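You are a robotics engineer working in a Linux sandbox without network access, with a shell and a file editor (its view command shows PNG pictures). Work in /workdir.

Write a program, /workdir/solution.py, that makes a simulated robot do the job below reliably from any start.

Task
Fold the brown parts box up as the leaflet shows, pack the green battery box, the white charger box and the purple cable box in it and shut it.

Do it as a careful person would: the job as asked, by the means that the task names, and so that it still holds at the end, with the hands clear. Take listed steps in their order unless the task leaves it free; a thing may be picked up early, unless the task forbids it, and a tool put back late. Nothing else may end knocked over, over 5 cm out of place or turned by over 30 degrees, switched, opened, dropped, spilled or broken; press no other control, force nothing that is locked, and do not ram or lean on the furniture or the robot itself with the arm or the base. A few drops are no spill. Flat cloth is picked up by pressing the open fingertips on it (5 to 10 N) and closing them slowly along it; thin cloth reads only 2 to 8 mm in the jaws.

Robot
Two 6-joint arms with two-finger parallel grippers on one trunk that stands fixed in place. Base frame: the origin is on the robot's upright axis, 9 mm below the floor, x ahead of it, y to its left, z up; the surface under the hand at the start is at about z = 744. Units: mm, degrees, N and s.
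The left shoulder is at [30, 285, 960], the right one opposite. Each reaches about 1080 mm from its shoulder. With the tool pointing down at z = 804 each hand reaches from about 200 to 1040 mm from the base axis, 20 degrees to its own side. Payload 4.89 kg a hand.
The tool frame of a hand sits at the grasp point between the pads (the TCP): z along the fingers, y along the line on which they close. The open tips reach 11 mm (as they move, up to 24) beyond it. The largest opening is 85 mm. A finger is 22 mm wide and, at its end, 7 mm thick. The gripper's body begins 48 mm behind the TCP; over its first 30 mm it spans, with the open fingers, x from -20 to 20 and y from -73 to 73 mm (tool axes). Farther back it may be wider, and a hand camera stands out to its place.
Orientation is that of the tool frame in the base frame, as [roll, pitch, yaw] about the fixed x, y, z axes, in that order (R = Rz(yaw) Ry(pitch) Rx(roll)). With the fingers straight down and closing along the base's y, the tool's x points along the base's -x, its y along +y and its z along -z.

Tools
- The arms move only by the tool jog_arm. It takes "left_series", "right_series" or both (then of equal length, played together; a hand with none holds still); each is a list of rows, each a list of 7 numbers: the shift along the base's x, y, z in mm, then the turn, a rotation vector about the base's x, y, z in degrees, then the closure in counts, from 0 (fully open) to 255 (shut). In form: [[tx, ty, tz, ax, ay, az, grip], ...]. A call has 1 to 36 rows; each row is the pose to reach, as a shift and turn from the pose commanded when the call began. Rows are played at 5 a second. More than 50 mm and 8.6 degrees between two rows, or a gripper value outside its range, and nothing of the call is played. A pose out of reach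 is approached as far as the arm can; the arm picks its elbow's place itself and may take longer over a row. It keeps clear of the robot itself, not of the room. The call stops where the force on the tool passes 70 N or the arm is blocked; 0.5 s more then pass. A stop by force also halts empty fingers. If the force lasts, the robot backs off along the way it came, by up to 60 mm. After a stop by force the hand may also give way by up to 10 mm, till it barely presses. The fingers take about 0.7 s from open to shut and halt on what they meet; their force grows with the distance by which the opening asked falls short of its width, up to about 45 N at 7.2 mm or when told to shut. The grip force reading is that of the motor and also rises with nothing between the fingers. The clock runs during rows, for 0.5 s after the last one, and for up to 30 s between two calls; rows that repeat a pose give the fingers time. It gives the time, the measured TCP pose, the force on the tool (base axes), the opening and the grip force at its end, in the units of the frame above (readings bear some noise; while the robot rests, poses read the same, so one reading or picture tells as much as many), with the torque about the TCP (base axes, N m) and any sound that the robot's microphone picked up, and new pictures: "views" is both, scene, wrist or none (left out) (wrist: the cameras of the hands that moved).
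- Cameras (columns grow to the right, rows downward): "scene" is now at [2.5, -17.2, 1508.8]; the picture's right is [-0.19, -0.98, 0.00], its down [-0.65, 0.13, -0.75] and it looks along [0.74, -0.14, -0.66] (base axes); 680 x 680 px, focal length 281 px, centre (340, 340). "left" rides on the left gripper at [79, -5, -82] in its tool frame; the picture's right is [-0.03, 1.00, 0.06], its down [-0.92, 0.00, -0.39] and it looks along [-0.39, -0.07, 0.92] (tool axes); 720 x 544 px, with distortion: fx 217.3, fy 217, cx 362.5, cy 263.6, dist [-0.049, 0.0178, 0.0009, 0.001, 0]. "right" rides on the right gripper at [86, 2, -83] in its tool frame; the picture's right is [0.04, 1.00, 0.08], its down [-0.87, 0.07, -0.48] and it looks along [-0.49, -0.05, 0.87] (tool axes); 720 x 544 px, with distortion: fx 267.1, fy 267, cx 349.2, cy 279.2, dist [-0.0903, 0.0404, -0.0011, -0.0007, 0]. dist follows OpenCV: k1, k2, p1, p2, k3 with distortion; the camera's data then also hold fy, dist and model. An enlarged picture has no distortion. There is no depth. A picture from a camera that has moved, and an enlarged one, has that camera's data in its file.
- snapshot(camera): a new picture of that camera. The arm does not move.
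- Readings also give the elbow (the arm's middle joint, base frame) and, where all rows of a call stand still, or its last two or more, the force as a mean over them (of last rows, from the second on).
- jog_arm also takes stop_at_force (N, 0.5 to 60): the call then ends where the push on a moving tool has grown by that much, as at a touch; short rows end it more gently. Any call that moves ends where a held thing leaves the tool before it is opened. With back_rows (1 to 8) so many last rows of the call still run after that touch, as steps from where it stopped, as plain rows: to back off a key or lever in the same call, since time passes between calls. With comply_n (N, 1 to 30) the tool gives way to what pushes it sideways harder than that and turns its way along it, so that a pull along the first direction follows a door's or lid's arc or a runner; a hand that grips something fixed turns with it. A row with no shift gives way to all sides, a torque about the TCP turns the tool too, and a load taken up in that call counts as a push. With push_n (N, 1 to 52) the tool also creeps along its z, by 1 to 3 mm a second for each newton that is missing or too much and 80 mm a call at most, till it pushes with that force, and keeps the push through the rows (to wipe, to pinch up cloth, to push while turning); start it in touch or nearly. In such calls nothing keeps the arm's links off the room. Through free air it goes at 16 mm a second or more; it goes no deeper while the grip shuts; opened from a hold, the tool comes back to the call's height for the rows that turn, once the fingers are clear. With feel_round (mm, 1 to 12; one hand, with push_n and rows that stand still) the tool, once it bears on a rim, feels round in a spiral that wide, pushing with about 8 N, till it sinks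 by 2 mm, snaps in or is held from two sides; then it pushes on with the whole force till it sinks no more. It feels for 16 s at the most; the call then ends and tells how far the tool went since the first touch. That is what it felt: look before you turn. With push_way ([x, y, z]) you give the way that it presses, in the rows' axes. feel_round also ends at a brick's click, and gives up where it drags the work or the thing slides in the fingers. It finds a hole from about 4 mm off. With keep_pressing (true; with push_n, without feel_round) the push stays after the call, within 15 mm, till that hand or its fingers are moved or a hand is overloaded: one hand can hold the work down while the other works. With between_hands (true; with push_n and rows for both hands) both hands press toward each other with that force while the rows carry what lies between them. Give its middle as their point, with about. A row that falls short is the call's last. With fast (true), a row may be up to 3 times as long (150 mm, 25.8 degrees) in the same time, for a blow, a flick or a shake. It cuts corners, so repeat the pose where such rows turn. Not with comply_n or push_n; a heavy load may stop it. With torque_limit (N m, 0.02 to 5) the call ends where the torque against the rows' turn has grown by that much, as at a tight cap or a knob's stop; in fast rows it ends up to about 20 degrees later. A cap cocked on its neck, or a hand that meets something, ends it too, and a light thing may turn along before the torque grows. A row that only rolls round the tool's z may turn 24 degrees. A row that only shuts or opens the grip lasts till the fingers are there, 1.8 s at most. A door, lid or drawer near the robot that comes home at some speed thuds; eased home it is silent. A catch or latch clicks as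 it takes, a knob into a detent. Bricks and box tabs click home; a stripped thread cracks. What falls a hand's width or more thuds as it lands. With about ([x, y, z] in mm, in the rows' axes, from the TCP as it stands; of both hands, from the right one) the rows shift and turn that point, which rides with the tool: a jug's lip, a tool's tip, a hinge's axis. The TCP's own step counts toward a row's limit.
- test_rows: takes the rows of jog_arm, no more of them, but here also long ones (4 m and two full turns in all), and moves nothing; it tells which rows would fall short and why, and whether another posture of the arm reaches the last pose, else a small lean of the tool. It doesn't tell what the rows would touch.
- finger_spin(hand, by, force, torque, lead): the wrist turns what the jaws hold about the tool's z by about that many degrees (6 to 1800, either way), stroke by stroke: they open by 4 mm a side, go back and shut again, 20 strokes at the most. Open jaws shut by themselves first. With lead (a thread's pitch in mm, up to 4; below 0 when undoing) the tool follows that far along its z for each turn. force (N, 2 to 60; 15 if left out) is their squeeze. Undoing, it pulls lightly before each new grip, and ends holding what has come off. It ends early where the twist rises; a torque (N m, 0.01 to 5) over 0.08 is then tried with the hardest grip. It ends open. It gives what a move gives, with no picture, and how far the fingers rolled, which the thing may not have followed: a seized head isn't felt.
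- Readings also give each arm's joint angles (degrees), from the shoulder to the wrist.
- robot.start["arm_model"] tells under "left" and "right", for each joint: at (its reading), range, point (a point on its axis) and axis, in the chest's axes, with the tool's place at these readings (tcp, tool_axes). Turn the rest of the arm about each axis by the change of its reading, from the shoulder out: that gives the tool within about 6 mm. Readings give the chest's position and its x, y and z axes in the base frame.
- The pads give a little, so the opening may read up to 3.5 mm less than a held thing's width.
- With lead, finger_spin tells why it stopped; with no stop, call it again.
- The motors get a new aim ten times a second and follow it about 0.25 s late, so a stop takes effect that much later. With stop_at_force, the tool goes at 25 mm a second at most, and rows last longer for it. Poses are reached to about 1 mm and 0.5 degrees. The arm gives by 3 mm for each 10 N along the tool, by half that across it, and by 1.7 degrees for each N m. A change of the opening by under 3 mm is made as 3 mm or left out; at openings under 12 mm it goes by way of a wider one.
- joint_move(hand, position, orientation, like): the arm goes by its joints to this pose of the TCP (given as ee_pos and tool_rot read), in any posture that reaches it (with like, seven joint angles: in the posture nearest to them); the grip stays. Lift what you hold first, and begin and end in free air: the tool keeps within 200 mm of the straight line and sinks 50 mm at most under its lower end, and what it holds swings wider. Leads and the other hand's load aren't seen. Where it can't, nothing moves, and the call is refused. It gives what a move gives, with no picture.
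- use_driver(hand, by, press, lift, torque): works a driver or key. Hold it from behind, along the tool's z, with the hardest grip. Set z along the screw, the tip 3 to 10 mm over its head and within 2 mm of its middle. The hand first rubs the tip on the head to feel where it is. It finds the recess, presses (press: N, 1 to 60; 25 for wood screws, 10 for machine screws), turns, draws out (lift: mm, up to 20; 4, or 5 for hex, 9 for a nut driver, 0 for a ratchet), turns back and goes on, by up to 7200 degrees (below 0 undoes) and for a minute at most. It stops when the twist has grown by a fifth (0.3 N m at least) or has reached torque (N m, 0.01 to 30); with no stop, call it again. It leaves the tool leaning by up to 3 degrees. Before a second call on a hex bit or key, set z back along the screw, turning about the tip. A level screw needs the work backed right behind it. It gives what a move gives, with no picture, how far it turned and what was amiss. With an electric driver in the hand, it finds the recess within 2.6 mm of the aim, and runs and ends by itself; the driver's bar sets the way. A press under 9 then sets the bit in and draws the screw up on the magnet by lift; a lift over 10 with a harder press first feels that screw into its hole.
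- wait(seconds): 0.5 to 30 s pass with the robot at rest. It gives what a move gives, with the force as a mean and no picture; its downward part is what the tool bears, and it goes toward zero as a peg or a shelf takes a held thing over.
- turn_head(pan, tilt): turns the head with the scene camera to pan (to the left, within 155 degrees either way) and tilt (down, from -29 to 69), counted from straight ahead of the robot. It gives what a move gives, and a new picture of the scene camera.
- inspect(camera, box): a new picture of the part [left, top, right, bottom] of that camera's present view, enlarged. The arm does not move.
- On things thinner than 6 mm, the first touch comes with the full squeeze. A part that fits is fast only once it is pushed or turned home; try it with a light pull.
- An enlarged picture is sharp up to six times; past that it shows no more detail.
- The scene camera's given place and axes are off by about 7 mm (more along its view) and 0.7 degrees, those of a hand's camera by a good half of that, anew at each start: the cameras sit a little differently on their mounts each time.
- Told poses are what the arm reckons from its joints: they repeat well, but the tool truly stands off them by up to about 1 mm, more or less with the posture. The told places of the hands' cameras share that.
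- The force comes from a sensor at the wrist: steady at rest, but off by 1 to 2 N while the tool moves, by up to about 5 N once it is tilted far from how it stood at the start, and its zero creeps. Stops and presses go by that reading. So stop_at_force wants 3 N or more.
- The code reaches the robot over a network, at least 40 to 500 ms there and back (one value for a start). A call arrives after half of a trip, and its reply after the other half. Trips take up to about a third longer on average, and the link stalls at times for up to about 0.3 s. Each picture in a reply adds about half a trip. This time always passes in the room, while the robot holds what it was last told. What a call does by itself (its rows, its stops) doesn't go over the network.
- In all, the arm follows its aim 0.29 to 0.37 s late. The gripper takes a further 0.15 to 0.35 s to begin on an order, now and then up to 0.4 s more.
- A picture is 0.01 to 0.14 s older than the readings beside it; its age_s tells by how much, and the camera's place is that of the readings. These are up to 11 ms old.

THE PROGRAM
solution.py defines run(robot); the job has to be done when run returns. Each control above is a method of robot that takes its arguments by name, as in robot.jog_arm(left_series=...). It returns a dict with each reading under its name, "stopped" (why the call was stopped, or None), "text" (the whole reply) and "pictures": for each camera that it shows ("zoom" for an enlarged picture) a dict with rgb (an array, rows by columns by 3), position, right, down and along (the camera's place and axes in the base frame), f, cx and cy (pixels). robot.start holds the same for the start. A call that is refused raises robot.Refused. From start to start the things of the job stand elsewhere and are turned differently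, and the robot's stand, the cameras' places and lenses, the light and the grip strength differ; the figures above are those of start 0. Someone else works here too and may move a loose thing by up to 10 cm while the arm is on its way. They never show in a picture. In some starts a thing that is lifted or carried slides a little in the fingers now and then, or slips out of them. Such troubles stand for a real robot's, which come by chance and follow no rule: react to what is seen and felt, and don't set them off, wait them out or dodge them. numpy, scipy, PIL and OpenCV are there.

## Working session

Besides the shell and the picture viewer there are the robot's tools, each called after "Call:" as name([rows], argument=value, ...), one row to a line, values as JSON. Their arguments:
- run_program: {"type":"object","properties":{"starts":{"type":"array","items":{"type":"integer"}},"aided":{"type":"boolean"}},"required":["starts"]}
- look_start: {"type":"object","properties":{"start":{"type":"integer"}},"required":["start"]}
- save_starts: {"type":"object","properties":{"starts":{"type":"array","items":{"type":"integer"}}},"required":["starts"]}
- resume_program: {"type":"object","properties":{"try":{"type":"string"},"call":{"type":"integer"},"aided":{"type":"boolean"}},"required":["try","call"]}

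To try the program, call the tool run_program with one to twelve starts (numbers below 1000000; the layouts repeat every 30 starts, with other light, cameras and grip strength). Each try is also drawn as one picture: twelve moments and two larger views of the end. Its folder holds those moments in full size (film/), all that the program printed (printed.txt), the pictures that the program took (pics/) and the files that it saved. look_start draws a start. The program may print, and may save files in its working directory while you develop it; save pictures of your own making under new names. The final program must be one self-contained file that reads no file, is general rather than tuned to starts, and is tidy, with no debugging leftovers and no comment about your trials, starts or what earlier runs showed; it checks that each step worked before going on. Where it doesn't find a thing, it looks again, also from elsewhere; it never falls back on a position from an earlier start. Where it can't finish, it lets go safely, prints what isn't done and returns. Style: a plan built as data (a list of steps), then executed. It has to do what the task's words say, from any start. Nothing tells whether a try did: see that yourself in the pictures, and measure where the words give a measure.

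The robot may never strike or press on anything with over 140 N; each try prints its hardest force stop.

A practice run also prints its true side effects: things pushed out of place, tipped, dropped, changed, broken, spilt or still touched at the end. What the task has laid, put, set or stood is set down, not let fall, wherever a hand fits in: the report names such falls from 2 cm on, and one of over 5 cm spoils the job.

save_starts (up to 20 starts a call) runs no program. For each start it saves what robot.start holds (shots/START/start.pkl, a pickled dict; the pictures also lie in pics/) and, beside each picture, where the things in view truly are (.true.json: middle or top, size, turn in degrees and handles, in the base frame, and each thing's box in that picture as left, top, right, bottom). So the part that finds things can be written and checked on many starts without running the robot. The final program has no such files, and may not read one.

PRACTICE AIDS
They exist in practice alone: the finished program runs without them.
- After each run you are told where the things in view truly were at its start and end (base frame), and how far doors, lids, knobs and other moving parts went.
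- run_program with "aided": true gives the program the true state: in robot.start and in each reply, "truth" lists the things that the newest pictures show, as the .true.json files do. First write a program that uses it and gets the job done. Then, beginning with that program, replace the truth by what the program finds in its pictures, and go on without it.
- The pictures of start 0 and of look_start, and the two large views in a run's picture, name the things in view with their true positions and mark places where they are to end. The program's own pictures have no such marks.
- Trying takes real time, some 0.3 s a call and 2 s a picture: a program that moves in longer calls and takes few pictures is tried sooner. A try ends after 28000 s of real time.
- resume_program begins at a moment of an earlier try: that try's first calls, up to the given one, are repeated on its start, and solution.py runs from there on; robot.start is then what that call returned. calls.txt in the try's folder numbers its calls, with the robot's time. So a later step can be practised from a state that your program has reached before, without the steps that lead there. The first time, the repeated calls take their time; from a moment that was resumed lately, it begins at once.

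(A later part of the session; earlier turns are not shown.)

```bash
cd /workdir/dev && cat src/44_folding.py
```

```text
# ---------------------------------------------------------------- folding

FOLDING_DEPTH = 55.0
WORK_ZONE = ((200, -235), (200, 375), (-205, 375), (-205, -235))
ROLLED_WALL = ["front wall", "wall top", "inner wall"]
FACING, ASKEW = "facing", "askew"

# For each part of the folding: hand, fingertip place and lean of the poses that take the arms farthest out.
OUTERMOST = {
    "sides": [(FRONT, (-182, -40, 5), (0, -24)), (FRONT, (140, -117, 40), (0, -15)), (BACK, (180, 45, -24), (36, 15)),
              (BACK, (0, 20, 5), (10, 35, LIDWARD))],
    "front wall": [(FRONT, (116, -174, -33), (38, -14)), (FRONT, (125, -170, 103), (45, -30)),
                   (FRONT, (100, -270, 200), (0, -15)), (BACK, (-80, 160, 66), (15, -12))],
    "tray": [(FRONT, (0, -150, 45), (0, -52)), (BACK, (-107, 30, 32), (0, 25, LIDWARD)),
             (BACK, (-119, 125, 40), (8, 20))],
    "lid": [(FRONT, (0, 195, 5), (10, -30)), (FRONT, (-70, -120, 200), (0, -10)), (BACK, (126, 115, 7), (64, 10)),
            (BACK, (159, 225, -25), (38, 25)), (BACK, (66, 330, 0), (33, 12)), (BACK, (116, 112, 101), (74, 40)),
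            (BACK, (-66, 258, 110), (34, 52, LIDWARD))],
    "far reaches": [(BACK, (-180, 247, 170), (0, 50)), (BACK, (-185, 245, 70), (0, 50)),
                    (BACK, (-87, 276, 118), (0, 52, LIDWARD))],
}

# Edges of the shut fingers, from the fingertips, in the tool's axes.
FINGER_POINTS = np.array([(sx * x, sy * y, -back) for x, y, first in ((11, 7, 0), (7.5, 12, 7))
                          for back in np.arange(first, 45, 0.5) for sx in (-1, 1) for sy in (-1, 1)])

Hold = namedtuple("Hold", "role x y lean force")


def stages_between(first, last, step):
    spin = wrap(last.bearing - first.bearing)
    return [first.changed(shift=(last.origin - first.origin) * share, spin=spin * share)
            for share in np.linspace(0, 1, int(first.apart(last) / step) + 2)]


def pressing(carton, x, y, lean):
    """Pose with the shut fingertips on a point of the card that lies on the bench."""
    axes = carton.leaning(*lean)
    return tip_pose(carton.point(x, y, CARD + tip_extent(axes, Z)), axes)


def pushing(carton, name, x, y, axes, bite):
    """Pose in which the shut fingers bear on a panel's outside at its edge point (x, y)."""
    placed = carton.placing(name)[0]
    out, normal, up = placed @ PANELS[name].outward, placed[:, 2], -axes[:, 2]
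    if up @ normal > 0:
        along, above = unit([up @ out, up @ normal])
        out, normal = along * out + above * normal, along * normal - above * out
    return tip_pose(carton.on(name, x, y) - bite * out - normal * (CARD / 2 + tip_extent(axes, normal)), axes)


def bearing_on(carton, name, x, y, axes):
    """Pose with the fingertips behind a panel's point (x, y) and the fingers touching the panel."""
    placed = carton.placing(name)[0]
    points = FINGER_POINTS @ axes.T @ placed
    under = within(points + (x, y, 0), PANELS[name].outline) > 0
    return tip_pose(carton.on(name, x, y) - placed[:, 2] * (CARD / 2 + points[under, 2].max()), axes)


def keyed(keys, value):
    """The other columns of a table where its first one has this value."""
    table = np.array(keys, float)
    return [np.interp(value, table[:, 0], column) for column in table[:, 1:].T]


def fold_path(carton, name, keys):
    """Poses, by angle, that bend a panel's crease; a key is (angle, x, y, lean near, lean lidward)."""
    path, touched = {}, "inner wall" if name == "wall top" else name
    for angle in spaced(0, keys[-1][0], 5):
        x, y, *lean = keyed(keys, angle)
        bent = carton.changed({"floor": 0, "back wall": 0, "lid": 0, name: angle})
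        path[angle] = bearing_on(bent, touched, x, y, carton.leaning(*lean))
    return path


class Folder(Packer):
    """Folds the carton at the bench's edge, where the fingers get under what hangs over it."""

    def best_spot(self, parts, depth=FOLDING_DEPTH, spin=0):
        """A place along the edge that leaves the arms room and needs little clearing and dragging, or None."""
        room, c = self.room, self.carton

        def leeways(spot):
            return vec(room.free(spot.marks()[0]).min(), *(
                self.margin(self.hand(role), [tip_pose(spot.point(*tip), spot.leaning(*lean))])
                for part in parts for role, tip, lean in OUTERMOST[part]))

        def cost(spot):
            cramped = 25 * np.exp(-leeways(spot) / 12).sum()
            return cramped + c.apart(spot) / 30 + 5 * len(self.lying_in(self.work_area(spot)))

        bearing = atan2(room.inward[1], room.inward[0]) - (90 + spin) * c.handed
        best = min((Carton(room.point(depth, along), bearing, c.handed)
                    for along in np.arange(room.ends[0] + 200, room.ends[1] - 200, 15)), key=cost)
        return best if leeways(best).min() > -15 else None

    def choose_stand(self):
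        """If the robot faces the bench, one place serves for all of the folding."""
        self.spot = self.best_spot(OUTERMOST)
        self.stand = FACING if self.spot else ASKEW

    def choose_spot(self, part, **place):
        spot = self.best_spot([part], **place)
        if not spot:
            raise Trouble("there is no place at the bench's edge that both hands can work at")
        self.spot = spot

    def work_area(self, spot):
        """The cells that the blank sweeps on its way to a spot, and those that the hands need there."""
        swept = covered(stage.outline(name) for stage in stages_between(self.carton, spot, 40) for name in PANELS)
        return (distance_from(swept) < 12) | covered([np.array([spot.point(x, y, 0) for x, y in WORK_ZONE])])

    def make_room(self):
        """Sets the boxes aside that lie where the blank and the hands have to go."""
        self.search(*USUAL_SIZES)
        for _ in range(8):
            area = self.work_area(self.spot)
            names = self.lying_in(area)
            if not names:
                return
            self.set_aside(max(names, key=lambda name: len(self.grasps(name, self.items[name]))), area)
            self.park(FRONT, BACK)
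            self.look()
        raise Trouble("the boxes still lie in the way")

    def riding(self, role, ys, stages):
        """Poses in which a fingertip rides on the blank, with the bench under it and room for the arm."""
        def leeway(poses):
            ends = poses[0], poses[-1]
            return min(10, self.margin(self.hand(role), [*ends, *(shifted(pose, Z * HOVER) for pose in ends)]),
                       *(self.room.inside(tip_of(pose)) - 8 for pose in ends))

        outward = -1 if role == FRONT else 1
        return max(([pressing(stage, x, y, (near, aside * outward)) for stage in stages]
                    for aside in (15, 0, -12) for y in ys for x in (30, 0, -40, -80) for near in (15, 35)), key=leeway)

    def drag(self, places):
        """Slides the blank to its spot with a fingertip of each hand, set on one of its places along the blank."""
        for allowed in (8, 8, 10, 14, 18, 22, 26, 30):
            before = self.carton
            if before.apart(self.spot) < allowed:
                return
            stages = stages_between(before, self.spot, 8)
            paths = {self.hand(role): self.riding(role, ys, stages) for role, ys in places.items()}
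            for hand, path in paths.items():
                self.travel(hand, shifted(path[0], Z * HOVER))
            self.look()
            if before.apart(self.carton) > 15:
                self.make_room()
                continue
            sunk = {hand: self.press(hand, path[0], 14) for hand, path in paths.items()}
            self.rig.play({hand: [shifted(pose, sunk[hand]) for pose in [*path, path[-1]]]
                           + [shifted(path[-1], Z * up) for up in (8, HOVER)] for hand, path in paths.items()})
            self.carton = stages[-1].changed(shift=0.06 * (before.origin - self.spot.origin))
            self.look()
        raise Trouble("the blank does not come to the bench's edge")

    def press(self, hand, pose, force):
        self.travel(hand, shifted(pose, Z * 12))
        return self.bear_down(hand, pose, force)

    def bear_down(self, hand, pose, force):
        """Presses on the card from just above it; gives how far the aim then lies from the pose."""
        zero = self.rig.force(hand)[2]
        self.rig.move(hand, [shifted(pose, -Z * force / 3)], 6)
        for _ in range(5):
            lack = force - (self.rig.force(hand)[2] - zero)
            if abs(lack) < 0.25 * force:
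                return self.rig.aim[hand].at - pose.at
            self.rig.move(hand, [shifted(self.rig.aim[hand], -Z * np.clip(lack / 2.5, -6, 6))], 6)
        raise Trouble("the hand does not come to bear on the card")

    def gently(self, hand, poses, step, limit=25):
        if self.rig.move(hand, poses, step, stop_at_force=limit):
            raise Trouble("the card jams")

    def close_in(self, role, x, y, lean):
        """Brings a hand over a point of the carton and looks again, in case it was moved meanwhile."""
        c = self.carton
        self.travel(self.hand(role), tip_pose(c.point(x, y, c.height() + 45), c.leaning(*lean)))
        self.look()

    def hold(self, hold):
        """Has one hand keep the card down, or none; a hand that is free waits aside."""
        if hold != self.held:
            if self.held:
                self.rise(self.hand(self.held.role), 40)
            self.held = None
            self.park(*(role for role in (FRONT, BACK) if not hold or role != hold.role))
        if hold != self.held:
            self.close_in(*hold[:4])
            self.press(self.hand(hold.role), pressing(self.carton, *hold[1:4]), hold.force)
            self.held = hold

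    def break_far_side(self, to):
        """Levers the blank up against the held far side, which then stands off the bench by a finger's edge."""
        c, hand = self.carton, self.hand(BACK)
        under = pushing(c, "near side", 153.3, 45, c.leaning(36, 15), 14)
        entry = [shifted(under, c.way(25, 0, -6)), shifted(under, -Z * 6)]
        arc = [shifted(under, c.way(cos(angle) - 1, 0, sin(angle)) * 254.2) for angle in spaced(0, to, 3)]
        self.travel(hand, entry[0])
        self.rig.move(hand, [*entry, *arc, arc[-1], arc[-1], *arc[::-1], *entry[::-1]], 15)
        self.hold(None)
        c.angles["far side"] = 15

    def sweep(self, role, name, x, y, lean, first, to):
        """Pushes a side over by its edge."""
        c, hand = self.carton, self.hand(role)
        axes, out = c.leaning(*lean), c.way(np.sign(x), 0, 0)
        path = {}
        for angle in spaced(first, to, 6):
            pose = pushing(c.changed({name: angle}), name, x, y, axes, 11)
            too_low = self.room.top + 2 + tip_extent(axes, Z) - tip_of(pose)[2]
            path[angle] = shifted(pose, Z * max(0, too_low) * (x < 0))
        self.travel(hand, shifted(path[first], out * 18))
        self.bend(hand, name, path, out * 6)

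    def bend(self, hand, name, path, away):
        """Follows a path of poses by angle, lets the card spring back, and draws the hand away."""
        poses, kept = list(path.values()), set_after(max(path))
        self.gently(hand, poses + poses[-1:] * 2, 10)
        back = [pose for angle, pose in path.items() if angle > kept - 10][::-2]
        self.rig.move(hand, [*back, shifted(back[-1], away)], 16)
        self.carton.angles[name] = kept

    def fold_ear(self, role, name, lean, to):
        c, hand = self.carton, self.hand(role)
        axes, (x, y) = c.leaning(*lean), np.sign(PANELS[name].crease[:2]) * (119, 117)
        path = {}
        for angle in spaced(-20, to, 8):
            bent = c.changed({name: angle})
            normal = bent.placing(name)[0][:, 2]
            stand = CARD / 2 + tip_extent(axes, normal) + 33 * max(0, -axes[:, 2] @ normal)
            path[angle] = tip_pose(bent.on(name, x, y) - normal * stand, axes)
        self.travel(hand, path[-20])
        self.bend(hand, name, path, Z)

    def slide_back(self, x, y):
        """If the carton has wandered, the holding hand slides it till this point of it lies as planned."""
        for allowed in (5, 5, 7, 10):
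            off = self.spot.point(x, y, 0) - self.carton.point(x, y, 0)
            if -allowed < off @ self.room.inward < 15 and norm(off) < 30:
                return
            hand = self.hand(self.held.role)
            self.rig.move(hand, [shifted(self.rig.aim[hand], off)] * 2, 5)
            self.carton = self.carton.changed(shift=off)
            self.look()
        raise Trouble("the carton does not slide back to the bench's edge")

    def lift(self, role, name, keys, away):
        """Folds a panel up by its end that hangs over the bench's edge."""
        self.slide_back(*keys[0][1:3])
        c, hand = self.carton, self.hand(role)
        path = fold_path(c, name, keys)
        self.travel(hand, shifted(path[0], c.way(26, 0, -5)))
        self.rig.move(hand, [shifted(path[0], -Z * 5)], 12)
        self.bend(hand, name, path, c.way(*away))

    def lift_back_wall(self, keys):
        """The hand lies nearly level under the lid, and comes upright before it leaves."""
        self.lift(BACK, "back wall", keys, (24, 0, 0))
        self.rig.move(self.hand(BACK), [tip_pose(self.carton.point(170, 110, 30), self.carton.leaning(25, 20))], 15)
        self.carton.angles["back wall"] = 31

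    def pinch_side(self, name):
        """The back hand's jaws hold a side upright."""
        c, hand, x = self.carton, self.hand(BACK), PANELS[name].crease[0]
        pose = tip_pose(c.point(x, 30, 32), c.leaning(0, 25, LIDWARD))
        self.travel(hand, shifted(pose, c.way(np.sign(x) * 6, 0, 0))._replace(opening=46))
        self.rig.move(hand, [pose] * 6)

    def unpinch(self, hand, opening=46):
        self.grip(hand, opening)
        self.rise(hand, HOVER)

    def roll_front_wall(self):
        """One pad keeps the front wall up while the other rolls the inner wall down over the ears."""
        def jaws(angle, lean, depth, opening=39):
            wall = c.changed({"front wall": angle})
            touch = wall.on("front wall", 0, depth - 131.7) - wall.placing("front wall")[0][:, 2] * CARD / 2
            return tip_pose(touch + c.way(0, cos(lean), sin(lean)) * opening / 2, c.leaning(0, -lean), opening)

        self.close_in(BACK, -101, 30, (0, 25, LIDWARD))
        c, hand, self.rig.clicks = self.carton, self.hand(FRONT), 0
        self.pinch_side("far side")
        self.travel(hand, shifted(jaws(45, 52, 6), c.way(0, -45, 0)))
        self.gently(hand, [jaws(angle, 52, 6) for angle in spaced(45, 84, 4)] + [
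            jaws(*key) for key in ((84, 45, 6), (85, 38, 7), (86, 30, 8), (87, 22, 8), (88, 15, 8))], 6)
        self.unpinch(self.hand(BACK))
        self.pinch_side("near side")
        self.gently(hand, [jaws(*key) for key in ((89, 5, 10), (90, 0, 16), (90, 0, 26))], 4)
        for opening, depth in ((30, 33), (21, 38), (13, 40)):
            self.rig.move(hand, [jaws(90, 0, depth, opening)], 3)
        self.rig.move(hand, [jaws(90, 0, 40, 6.5)._replace(opening=0)] * 4, 3)
        self.grip(hand, 0)
        self.unpinch(hand, 26)
        self.unpinch(self.hand(BACK))
        c.angles.update({name: 90 for name in PANELS if "front" in name or "side" in name})
        c.angles.update({"wall top": 80, "inner wall": 96})

    def seat_tabs(self):
        """Presses the top of the front wall down till both tabs have clicked into the floor."""
        c, hand = self.carton, self.hand(FRONT)
        for x in (0, 45, -45):
            over = tip_pose(c.point(x, -76.5, 64), c.leaning(0, 0))
            self.travel(hand, shifted(over, -Z * 52)._replace(opening=36))
            self.grip(hand, 0)
            self.unpinch(hand, 36)
            self.grip(hand, 0)
            self.rig.move(hand, [over, shifted(over, -Z * 19)], 3, stop_at_force=22)
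            self.rise(hand, HOVER)
            if self.rig.clicks >= 2:
                c.locked = [name for name in PANELS if name.endswith(("side", "front ear"))] + ROLLED_WALL
                c.angles.update(dict.fromkeys(c.locked, 90))
                return
        raise Trouble("the tabs did not click")

    def fold_far_wing(self, role, keys, hold):
        """A finger waits under the raised lid's far wing, and the lid is pressed down onto the bench."""
        def poses():
            return {angle: pose for angle, pose in fold_path(self.carton, "far wing", keys).items()
                    if tip_of(pose)[2] - tip_extent(pose.axes, Z) > self.room.top + 3}

        c, hand, holder = self.carton, self.hand(role), self.hand(hold.role)
        axes = c.leaning(*hold.lean)
        arc = [tip_pose(c.changed({"floor": 0, "back wall": raised, "lid": 0}).on("lid", hold.x, hold.y)
                        + Z * (CARD / 2 + tip_extent(axes, Z)), axes)
               for raised in spaced(c.angles["back wall"] + 12, 3, 3)]
        self.travel(holder, arc[0])
        angle, first = min(poses().items())
        self.travel(hand, shifted(first, c.way(-44, 0, 35)))
        self.rig.move(hand, [shifted(first, c.way(-10, 0, 25)), first])
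        self.rig.move(holder, arc)
        self.bear_down(holder, pressing(c, *hold[1:4]), hold.force)
        self.held = hold
        c.angles.update({"floor": 27, "back wall": 27, "lid": 0, "far wing": angle})
        self.look()
        self.bend(hand, "far wing", poses(), c.way(-10, 10, 10))

    def rock_back(self, to):
        """Takes the near wing, sets the carton back on its floor and draws it clear of the bench's edge."""
        self.look("floor")
        c, hand = self.carton, self.hand(BACK)
        pose = tip_pose(c.point(97.5, 225, 22), c.leaning(0, 35, LIDWARD))
        pivot, axis = c.point(0, 79.5, 0), cross(c.way(*LIDWARD), Z)
        path = [Pose(pivot + turn(axis, angle) @ (pose.at - pivot), turn(axis, angle) @ pose.axes, 0)
                for angle in spaced(max(0, c.angles["back wall"] - c.angles["floor"]), c.angles["back wall"] + 11, 4)]
        inward = self.spot.point(*to, 0) - c.origin
        self.travel(hand, path[0]._replace(opening=46))
        self.grip(hand, 0)
        self.rig.move(hand, [*path, shifted(path[-1], inward)], 15)
        self.unpinch(hand)
        self.carton = c.changed({"floor": 0, "back wall": c.angles["back wall"] + 4}, inward)
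        self.park(BACK)
        self.look("back wall")
        if self.room.inside(self.carton.marks()[0]).min() < 8:
            raise Trouble("the carton still stands at the bench's edge")

    def shut(self, x=0, lean_near=0):
        """Swings the lid over against a finger stop, then bends the flap in and lowers it behind the front wall."""
        def behind_lid(swing):
            wall, lean, y = keyed([(10, 10, 52, 262), (40, 40, 52, 258), (82, 75, 58, 240), (117, 89, 60, 205),
                                   (146, 89, 60, 200)], swing)
            bent = c.changed({"back wall": wall, "lid": swing - wall})
            return bearing_on(bent, "lid", x, y, c.leaning(lean_near, lean, LIDWARD))

        def round_corner(swing, flap, opening=48, lever=24):
            """One fingertip lies on the lid and the other on the flap."""
            bent = c.changed({"back wall": 89, "lid": swing - 89, "flap": flap})
            back = np.sqrt(opening ** 2 - (lever * sin(flap)) ** 2) - lever * cos(flap)
            on_flap, on_lid = bent.on("flap", 0, 283.7 + lever), bent.on("lid", 0, 283.7 - back)
            _, along, up = (on_lid - on_flap) @ c.axes
            axes = c.leaning(0, -atan2(up, along))
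            return tip_pose((on_flap + on_lid - axes[:, 2] * CARD) / 2, axes, opening)

        self.close_in(FRONT, 0, -100, (0, -28, FRONTWARD))
        c, front, back = self.carton, self.hand(FRONT), self.hand(BACK)
        stop = bearing_on(c, "front wall", 0, -118, c.leaning(0, -28, FRONTWARD))
        stop = tip_pose(tip_of(stop), stop.axes, 70)
        self.travel(front, shifted(stop, c.way(0, -15, 0)))
        self.rig.move(front, [stop], 5)
        swings = spaced(min(20, c.angles["back wall"] - 10), 146, 5)
        self.travel(back, shifted(behind_lid(swings[0]), c.way(0, 50, 0)))
        self.rig.move(back, [behind_lid(swing) for swing in swings if swing < 95])
        self.gently(back, [behind_lid(swing) for swing in swings if swing >= 95], 15, 15)
        c.angles.update({"back wall": 89, "lid": 57})
        self.rig.move(front, [shifted(stop, c.way(0, -70, 20))])
        self.travel(front, round_corner(138, 45))
        self.rig.move(front, [round_corner(swing, 45) for swing in spaced(138, 148, 3)])
        stop = bearing_on(c, "back wall", 0, 120, c.leaning(lean_near, 50, LIDWARD))
        self.rig.move(back, [shifted(behind_lid(146), c.way(0, 15, 10)), shifted(stop, c.way(0, 15, 35)),
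                             shifted(stop, c.way(0, 10, 0)), stop], 15)
        tuck = [(0, 148, 45), (10, 155, 105), (17, 167.5, 105), (28, 171, -20), (35, 180.5, -20)]
        self.gently(front, [round_corner(*keyed(tuck, row)) for row in range(38)], 10, 15)
        self.rise(front, 120)
        self.rig.move(back, [shifted(stop, c.way(0, 40, 40))])
        self.carton = c.changed({"back wall": 88, "lid": 93, "flap": 87, "near wing": 90, "far wing": 92},
                                c.way(0, -6, 0))

    def let_go(self):
        """Backs off from what stopped a move, puts back what is carried, and takes both hands out of the work."""
        with suppress(Trouble):
            self.rig.back_off()
        if self.rig.carrying:
            with suppress(Trouble):
                self.put_back()
        for hand in sorted(HANDS, key=lambda hand: bool(self.held) and hand == self.hand(self.held.role)):
            with suppress(Trouble):
                self.withdraw(hand)
        self.held = None

    def withdraw(self, hand):
        if 0.7 < self.rig.opening(hand) < 20:
            self.grip(hand, 30)
        tip = tip_of(self.rig.aim[hand])
        if self.room and self.room.inside(tip) < 0 and tip[2] < self.room.top + 45:
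            self.rig.move(hand, [shifted(self.rig.aim[hand], -self.room.inward * 30)], 12)
        self.rise(hand, 80)
```

```bash
cd /workdir/dev && cat src/10_base.py src/40_worker.py
```

```text
"""Fold a one-piece mailer box from its flat blank, pack three small boxes in it and shut it.

Lengths are in mm, angles in degrees and forces in N.
"""
from collections import namedtuple
from contextlib import suppress
from itertools import chain, islice

import cv2
import numpy as np
from scipy import ndimage, optimize
from scipy.spatial.transform import Rotation

X, Y, Z = np.eye(3)
HANDS = ("left", "right")


class Trouble(Exception):
    """A step did not work."""


# ---------------------------------------------------------------- geometry

def vec(*parts):
    return np.array(parts, float)


def norm(v):
    return float(np.linalg.norm(v))


def unit(v):
    return np.asarray(v, float) / max(norm(v), 1e-9)


def sin(angle):
    return np.sin(np.radians(angle))


def cos(angle):
    return np.cos(np.radians(angle))


def tan(angle):
    return np.tan(np.radians(angle))


def atan2(y, x):
    return np.degrees(np.arctan2(y, x))


def acos(c):
    return np.degrees(np.arccos(np.clip(c, -1, 1)))


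def wrap(angle, period=360):
    return (angle + period / 2) % period - period / 2


def cross(a, b):
    return vec(a[1] * b[2] - a[2] * b[1], a[2] * b[0] - a[0] * b[2], a[0] * b[1] - a[1] * b[0])


def turn(axis, angle):
    return cv2.Rodrigues(unit(axis) * np.radians(angle))[0]


def turn_between(a, b):
    """Rotation vector that takes the axes a to the axes b."""
    return Rotation.from_matrix(b @ a.T).as_rotvec(degrees=True)


def heading(angle):
    return vec(cos(angle), sin(angle), 0)


def tool_axes(pointing, camera_side):
    """Axes of a tool whose fingers point one way, with its camera toward the other."""
    z = unit(pointing)
    x = unit(camera_side - z * (camera_side @ z))
    return np.column_stack([x, cross(z, x), z])


def spaced(first, last, step):
    return np.linspace(first, last, int(np.ceil(abs(last - first) / step)) + 1)


def within(points, outline):
    """How far plane points lie inside a convex outline."""
    edges = np.roll(outline, -1, axis=0) - outline
    normals = np.column_stack([edges[:, 1], -edges[:, 0]]) / np.hypot(edges[:, 0], edges[:, 1])[:, None]
    normals *= np.sign(np.sum(normals * (outline.mean(0) - outline)[:, :2], axis=1))[:, None]
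    return (points[..., :2] @ normals.T - np.sum(normals * outline[:, :2], axis=1)).min(-1)


# ---------------------------------------------------------------- arms

Pose = namedtuple("Pose", "at axes opening")

PAD_HALF_WIDTH = 11.0
FINGER_THICKNESS = 7.0
FULL_OPENING = 85.0


def tip_length(opening):
    """How far the fingertips reach beyond the TCP; they swing on links of 57.5 mm."""
    return np.sqrt(57.5 ** 2 - (opening / 2 - 5.7) ** 2) - 33.2


def tip_pose(tip, axes, opening=0.0):
    return Pose(tip - axes[:, 2] * tip_length(opening), axes, opening)


def tip_of(pose):
    return pose.at + pose.axes[:, 2] * tip_length(pose.opening)


def tip_extent(axes, way):
    """How far the shut fingertips stand out from their middle in that direction."""
    return PAD_HALF_WIDTH * abs(axes[:, 0] @ way) + FINGER_THICKNESS * abs(axes[:, 1] @ way)


def shifted(pose, by):
    return pose._replace(at=pose.at + by)


def hand_balls(pose):
    """Balls (x, y, z, radius) that cover the gripper and its camera, the fingertips first."""
    half, tip = pose.opening / 2, tip_length(pose.opening)
    fingers = [(half + 4, tip - 9, 12), (half + 5, tip - 25, 12), (half + 7, tip - 41, 13),
               (0.8 * half + 18, tip - 59, 19), (0.45 * half + 36, -58, 22), (35, -76, 27)]
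    balls = np.array([(0, s * y, z, r) for y, z, r in fingers for s in (1, -1)] + [
        (0, 0, -76, 28), (0, 0, -118, 42), (-40, 0, -101, 21), (0, 0, -160, 42), (0, 0, -200, 44),
        (82, 0, -97, 23)])
    return np.column_stack([balls[:, :3] @ pose.axes.T + pose.at, balls[:, 3]])


def ball_gap(these, those):
    return (np.linalg.norm(these[:, None, :3] - those[:, :3], axis=2) - these[:, None, 3] - those[:, 3]).min()


class Arm:
    """Closed-form kinematics of one arm; the right arm is solved as the left one's mirror image."""

    def __init__(self, hand, start):
        model = start["arm_model"][hand]
        self.mirror = vec(1, 1 if hand == "left" else -1, 1)
        points = np.array(model["point"]) * self.mirror
        tcp = np.array(model["tcp"]) * self.mirror
        across = unit(model["axis"][1]) * self.mirror
        flat = lambda v: norm(v - across * (v @ across))
        self.shoulder = points[0] + np.array(start["chest position"]) * self.mirror
        self.base = self.shoulder * self.mirror
        self.upper, self.fore = flat(points[3] - points[1]), flat(points[4] - points[3])
        self.offset = abs((points[5] - points[0]) @ across)
        self.knuckle = abs((points[6] - points[5]) @ (unit(model["axis"][5]) * self.mirror))
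        self.length = abs((tcp - points[5]) @ (unit(model["axis"][6]) * self.mirror))
        self.limits = np.delete(np.array(model["range"]), 2, axis=0)

    def wrist(self, at, pointing):
        """Wrist point, heading, sideways axis and knuckle direction, all mirrored."""
        centre = (at - self.length * pointing) * self.mirror
        out = centre - self.shoulder
        bearing = atan2(out[1], out[0]) + 90 - acos(self.offset / max(norm(out[:2]), self.offset))
        side = heading(bearing + 90)
        return centre, bearing, side, unit(cross(pointing * self.mirror, side))

    def solve(self, pose):
        """Joint angles, spare reach, and the arm's skeleton from the elbow to the wrist."""
        x, z = pose.axes[:, 0] * self.mirror, pose.axes[:, 2] * self.mirror
        centre, bearing, side, knuckle = self.wrist(pose.at, pose.axes[:, 2])
        ahead = heading(bearing)
        root = centre - self.knuckle * knuckle
        out, up = (root - self.shoulder) @ ahead, root[2] - self.shoulder[2]
        span = np.hypot(out, up)
        elbow = acos((span ** 2 - self.upper ** 2 - self.fore ** 2) / (2 * self.upper * self.fore))
        lift = atan2(out, up) - atan2(self.fore * sin(elbow), self.upper + self.fore * cos(elbow))
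        joints = vec(-bearing, lift, elbow, lift + elbow + atan2(knuckle[2], knuckle @ ahead),
                     acos(-z @ side), atan2(x @ cross(z, knuckle), -x @ knuckle))
        bend = self.shoulder + self.upper * (ahead * sin(lift) + Z * cos(lift))
        skeleton = np.array([bend, root + side * self.offset, root, centre]) * self.mirror
        return joints, self.upper + self.fore - span, skeleton

    def balls(self, pose):
        """Balls that cover the hand and the arm."""
        bend, end, root, centre = self.solve(pose)[2]
        inward, knuckle = root - end, centre - root
        links = [(centre, centre - 25 * pose.axes[:, 2], 46, 2), (centre + 0.2 * knuckle, root - 0.25 * knuckle, 46, 5),
                 (root, end - 0.15 * inward, 47, 4), (end, bend, 48, 8),
                 (bend + 0.15 * inward, bend + 1.25 * inward, 70, 4), (bend + inward, self.base + inward, 62, 7)]
        return np.vstack([hand_balls(pose)] + [np.linspace([*a, r], [*b, r], n) for a, b, r, n in links])

    def slack(self, pose):
        """Distance from the nearest limit of the arm or from the trunk; below zero the pose is out of reach."""
        joints, spare, skeleton = self.solve(pose)
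        ends = np.delete(np.minimum(joints - self.limits[:, 0], self.limits[:, 1] - joints), 2)
        trunk = np.maximum(skeleton[1:, 0] - 224, skeleton[1:, 2] - 882).min()
        return min(spare - 8, 3 * (ends.min() - 5), 3 * (75 - abs(joints[4] - 90)), 6 * (156 - joints[2]), trunk)

    def drawn_in(self, pose):
        """The pose, moved toward the shoulder if it is beyond the stretched arm."""
        while self.solve(pose)[1] < 9:
            pose = shifted(pose, 3 * unit((self.base - pose.at) * (1, 1, 0)))
        return pose

    def spin(self, first, last):
        """How far the tool turns on its way between two poses."""
        swing = acos(first.axes[:, 2] @ last.axes[:, 2])
        roll = self.solve(first)[0][5] - self.solve(last)[0][5]
        return max(np.hypot(swing, roll), norm(turn_between(first.axes, last.axes)))

    def glide(self, first, last, count):
        """Poses on a straight line, with the wrist rolling the way that its joint allows."""
        rolls = self.solve(first)[0][5], self.solve(last)[0][5]
        poses = []
        for share in np.linspace(0, 1, count + 1)[1:]:
            at = first.at + (last.at - first.at) * share
            z = unit(first.axes[:, 2] * (1 - share) + last.axes[:, 2] * share)
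            knuckle = self.wrist(at, z)[3]
            roll = rolls[0] + (rolls[1] - rolls[0]) * share
            x = (cross(z * self.mirror, knuckle) * sin(roll) - knuckle * cos(roll)) * self.mirror
            poses.append(Pose(at, tool_axes(z, x), last.opening))
        return poses


class Slipped(Trouble):
    """What a hand carried has left it."""


class Rig:
    """Moves the hands through absolute poses and keeps the newest readings."""

    def __init__(self, robot):
        self.robot = robot
        self.reply = robot.start
        self.arms = {hand: Arm(hand, robot.start) for hand in HANDS}
        self.aim = {hand: self.pose(hand) for hand in HANDS}
        self.carrying, self.clicks, self.knocks, self.way_back = None, 0, 0, {}

    def note(self, reply):
        self.reply = reply
        self.clicks += str(reply.get("heard")).count("click")
        self.knocks += "leant on" in reply["text"]

    def pose(self, hand):
        axes = Rotation.from_euler("xyz", self.reply[hand + "_tool_rot"], degrees=True).as_matrix()
        return Pose(vec(*self.reply[hand + "_ee_pos"]), axes, min(self.opening(hand), FULL_OPENING))

    def opening(self, hand):
        return float(self.reply[hand + "_grip_width"])

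    def force(self, hand):
        return vec(*self.reply.get(hand + "_mean force", self.reply[hand + "_ft_force"]))

    def rest(self, seconds=0.5):
        self.note(self.robot.wait(seconds=seconds))

    def rows(self, hand, poses, step):
        """The poses, filled in so that no row is longer than step or turns too far."""
        rows, last = [], self.aim[hand]
        for pose in poses:
            spin = turn_between(last.axes, pose.axes)
            count = int(np.ceil(max(norm(pose.at - last.at) / step, norm(spin) / 8, 1e-3)))
            for share in np.arange(1, count + 1) / count:
                rows.append(Pose(last.at + (pose.at - last.at) * share,
                                 turn(spin, norm(spin) * share) @ last.axes, pose.opening))
            last = pose
        return rows

    def play(self, paths, step=45.0, **options):
        """Runs the hands along their paths; true if a touch that was asked for ended the move."""
        rows = {hand: self.rows(hand, poses, step) for hand, poses in paths.items()}
        count = max(map(len, rows.values()))
        rows = {hand: [self.aim[hand], *r, *r[-1:] * (count - len(r))] for hand, r in rows.items()}
        self.way_back = {}
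        for first in range(0, count, 36):
            parts, series = {hand: r[first:first + 37] for hand, r in rows.items()}, {}
            for hand, (origin, *part) in parts.items():
                series[hand + "_series"] = [
                    [*(p.at - origin.at).tolist(), *turn_between(origin.axes, p.axes).tolist(),
                     int(round(255 * (1 - p.opening / FULL_OPENING)))] for p in part]
            self.note(self.robot.jog_arm(**series, **options))
            why = self.reply["stopped"] or ("out of reach" if "out of reach" in self.reply["text"] else "")
            for hand, part in parts.items():
                self.aim[hand] = self.pose(hand)._replace(opening=part[-1].opening) if why else part[-1]
            if not why:
                continue
            done = first + min(np.argmin([norm(pose.at - self.aim[hand].at) for pose in part])
                               for hand, part in parts.items())
            self.way_back = {hand: r[done::-1][:7] for hand, r in rows.items()}
            if "stop_at_force" in options and "force" in why:
                return True
            if "left the tool" not in why:
                raise Trouble(f"a move of the {' and '.join(rows)} hand fell short: {why}")
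            if self.carrying in rows:
                raise Slipped("it slipped out of the fingers")
            return self.play({hand: r[max(done, 1):] for hand, r in rows.items()}, step, **options)
        return False

    def back_off(self):
        """Goes back a little the way that a stopped move came."""
        if self.way_back:
            self.play(self.way_back, 20)

    def move(self, hand, poses, step=45.0, **options):
        return self.play({hand: poses}, step, **options)

    def settle(self, hand):
        """In free air the aim is where the hand stands, even after a stop has shifted it."""
        pose = self.pose(hand)
        if norm(pose.at - self.aim[hand].at) > 2.5 or norm(turn_between(pose.axes, self.aim[hand].axes)) > 1.5:
            self.rest()
            self.aim[hand] = self.pose(hand)._replace(opening=self.aim[hand].opening)

    def route(self, hand, goal, height):
        """Up until all of the hand is above a height, across, and down to the goal."""
        arm = self.arms[hand]
        up, over = (arm.drawn_in(shifted(pose, Z * max(0, height - (hand_balls(pose) @ (0, 0, 1, -1)).min())))
                    for pose in (self.aim[hand], goal))
        return [up, *arm.glide(up, over, int(max(norm(over.at - up.at) / 44, arm.spin(up, over) / 7)) + 1), goal]


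# ---------------------------------------------------------------- looking and moving about

USUAL_BENCH_HEIGHT = 740.0
FRONT, BACK = "front", "back"
LIDWARD, FRONTWARD = (0, 1, 0), (0, -1, 0)


class Worker:
    """Knows the scene and gets about in it. The front hand works at the front wall, the back hand at the lid."""

    def __init__(self, robot):
        self.rig = Rig(robot)
        self.eyes = Eyes(robot, self.rig)
        self.carton = self.room = self.stand = self.spot = self.held = self.taken_at = None
        self.items, self.laid_in = {}, set()

    def hand(self, role):
        return HANDS[(role == FRONT) != (self.carton.handed > 0)]

    def margin(self, hand, poses):
        """The least room that an arm has in these poses: to its limits, the walls and the tall things."""
        arm = self.rig.arms[hand]
        return min(min(arm.slack(pose), self.room.clearance(arm.balls(pose))) for pose in poses)

    def travel(self, hand, goal):
        """Takes a hand to the goal over the carton, and over the tall things if they are in the way."""
        routes = [self.rig.route(hand, goal, self.room.top + height)
                  for height in (max(self.carton.height() + 30, 55), LEVELS[-1] + 20)]
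        self.rig.move(hand, max(routes, key=lambda route: min(5, round(self.margin(hand, route) / 5) * 5)))
        self.rig.settle(hand)

    def rise(self, hand, by):
        aim = self.rig.aim[hand]
        self.rig.move(hand, [self.rig.arms[hand].drawn_in(shifted(aim, Z * up)) for up in (12, 24, by)], 30)
        self.rig.settle(hand)

    def grip(self, hand, opening):
        self.rig.move(hand, [self.rig.aim[hand]._replace(opening=opening)] * 2)

    def park(self, *roles):
        """Takes hands aside, from where their cameras look at the carton."""
        for role in roles:
            hand, side = self.hand(role), -1 if role == FRONT else 1
            pose = max((tip_pose(self.spot.point(100, side * y, 200), self.spot.leaning(0, side * lean))
                        for y, lean in ((270, 15), (250, 5), (210, -5), (170, -15))),
                       key=lambda option: min(self.margin(hand, [option]), 5))
            if norm(pose.at - self.rig.aim[hand].at) > 20:
                self.travel(hand, pose)

    def overlook(self, middle, facing):
        """Views from both hands high over a point, with the cameras on the robot's side (180) or the far one (0)."""
        ahead = atan2(middle[1], middle[0])
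        routes = {}
        for hand, side in zip(HANDS, (90, -90)):
            arm, tip = self.rig.arms[hand], middle + Z * 300 - 25 * heading(ahead + facing)
            poses = [arm.drawn_in(tip_pose(tip + out * heading(ahead + side), tool_axes(-Z, heading(ahead + turned))))
                     for out in (190, 130, 70) for turned in facing + vec(0, 20, -20, 40, -40)]
            pose = max(poses, key=lambda p: min(self.margin(hand, [p]) if self.room else arm.slack(p), 0))
            routes[hand] = self.rig.route(hand, pose, middle[2] + 290)
        self.rig.play(routes)
        return [self.eyes.whole(hand) for hand in HANDS]

    def survey(self):
        """Finds the blank, learns from it how the cameras sit, feels the bench's height and maps the room."""
        eyes = self.eyes
        for pan in (0, -35, 35, None):
            blank, score = spot_blank(eyes.first.values(), USUAL_BENCH_HEIGHT)
            if score > 0.42:
                break
            if pan is None:
                raise Trouble("the flat blank is not in sight")
            eyes.turn_head(pan)
        middle = blank.point(0, 70, 0)
        views = [*self.overlook(middle, 180), *self.overlook(middle, 0), eyes.zoom(middle, 340)]
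        blank = spot_blank(views, USUAL_BENCH_HEIGHT)[0]
        self.map_room(views, blank, False)
        if min(agreement([view], self.carton) for view in views) < 0.5:
            raise Trouble("the views of the blank disagree")
        self.map_room(views, self.carton.changed(shift=Z * self.feel_bench()), True)
        before = self.carton
        self.look()
        if before.apart(self.carton) > 15:
            raise Trouble("the blank has been moved")

    def map_room(self, views, blank, felt):
        self.carton, self.eyes.mounts = calibrate(views, blank, felt)
        older = list(self.eyes.first.values())
        for view in older:
            view.mounted(self.eyes.mounts[view.camera])
        self.room = Room(views + older, self.eyes.first["scene"], self.carton)
        self.carton.handed = 1 if heading(self.carton.bearing) @ self.room.leftward < 0 else -1
        self.items = {}
        for name in USUAL_SIZES:
            if not self.see_item(name, views):
                self.see_item(name, views + older)

    def feel_bench(self):
        """Touches the blank, and tells how much higher it lies than the pictures made it."""
        options = [(hand, tip_pose(self.carton.point(x, y, 18), tool_axes(-Z, -self.room.inward)))
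                   for x, y in ((0, 0), (0, 100), (-50, -50), (50, -50), (0, 200)) for hand in HANDS]
        hand, pose = max(options, key=lambda option: min(
            40, self.margin(option[0], option[1:]), self.room.inside(option[1].at),
            *(item_gap(item, option[1].at) - 50 for item in self.items.values())))
        other = HANDS[hand == "left"]
        aside = self.rig.aim[other]._replace(axes=pose.axes)
        away = self.room.leftward * (1 if other == "left" else -1)
        aside = self.rig.arms[other].drawn_in(shifted(aside, away * max(0, 280 - (aside.at - pose.at) @ away)))
        self.rig.play({h: self.rig.route(h, p, self.room.top + 290) for h, p in ((hand, pose), (other, aside))})
        if not self.rig.move(hand, [shifted(pose, -Z * 34)], 2, stop_at_force=4):
            raise Trouble("the hand did not meet the blank")
        higher = tip_of(self.rig.pose(hand))[2] - CARD - 0.5 - self.room.top
        self.rise(hand, 70)
        if abs(higher) > 12:
            raise Trouble("the hand met something else than the blank")
        return higher

    def see_item(self, name, views, near=None):
        others = [item for other, item in self.items.items() if other != name and name.startswith("white")]
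        item = find_item(name, views, self.room, others, near)
        if item:
            self.items[name] = item
            self.room.mark_low(covered([item_corners(item)[:4]]))
        return item

    def look(self, *loose):
        """Brings the carton's place and angles up to date, and gives the views; loose panels may stand anyhow."""
        views = [self.eyes.zoom(self.carton.point(0, 70, 30), 330), *map(self.eyes.whole, HANDS)]
        carton = track([self.room.balanced(view) for view in views], self.carton, loose)
        if agreement(views, carton) < 0.5:
            raise Trouble("the carton does not look as it should")
        self.carton = carton
        return views
```

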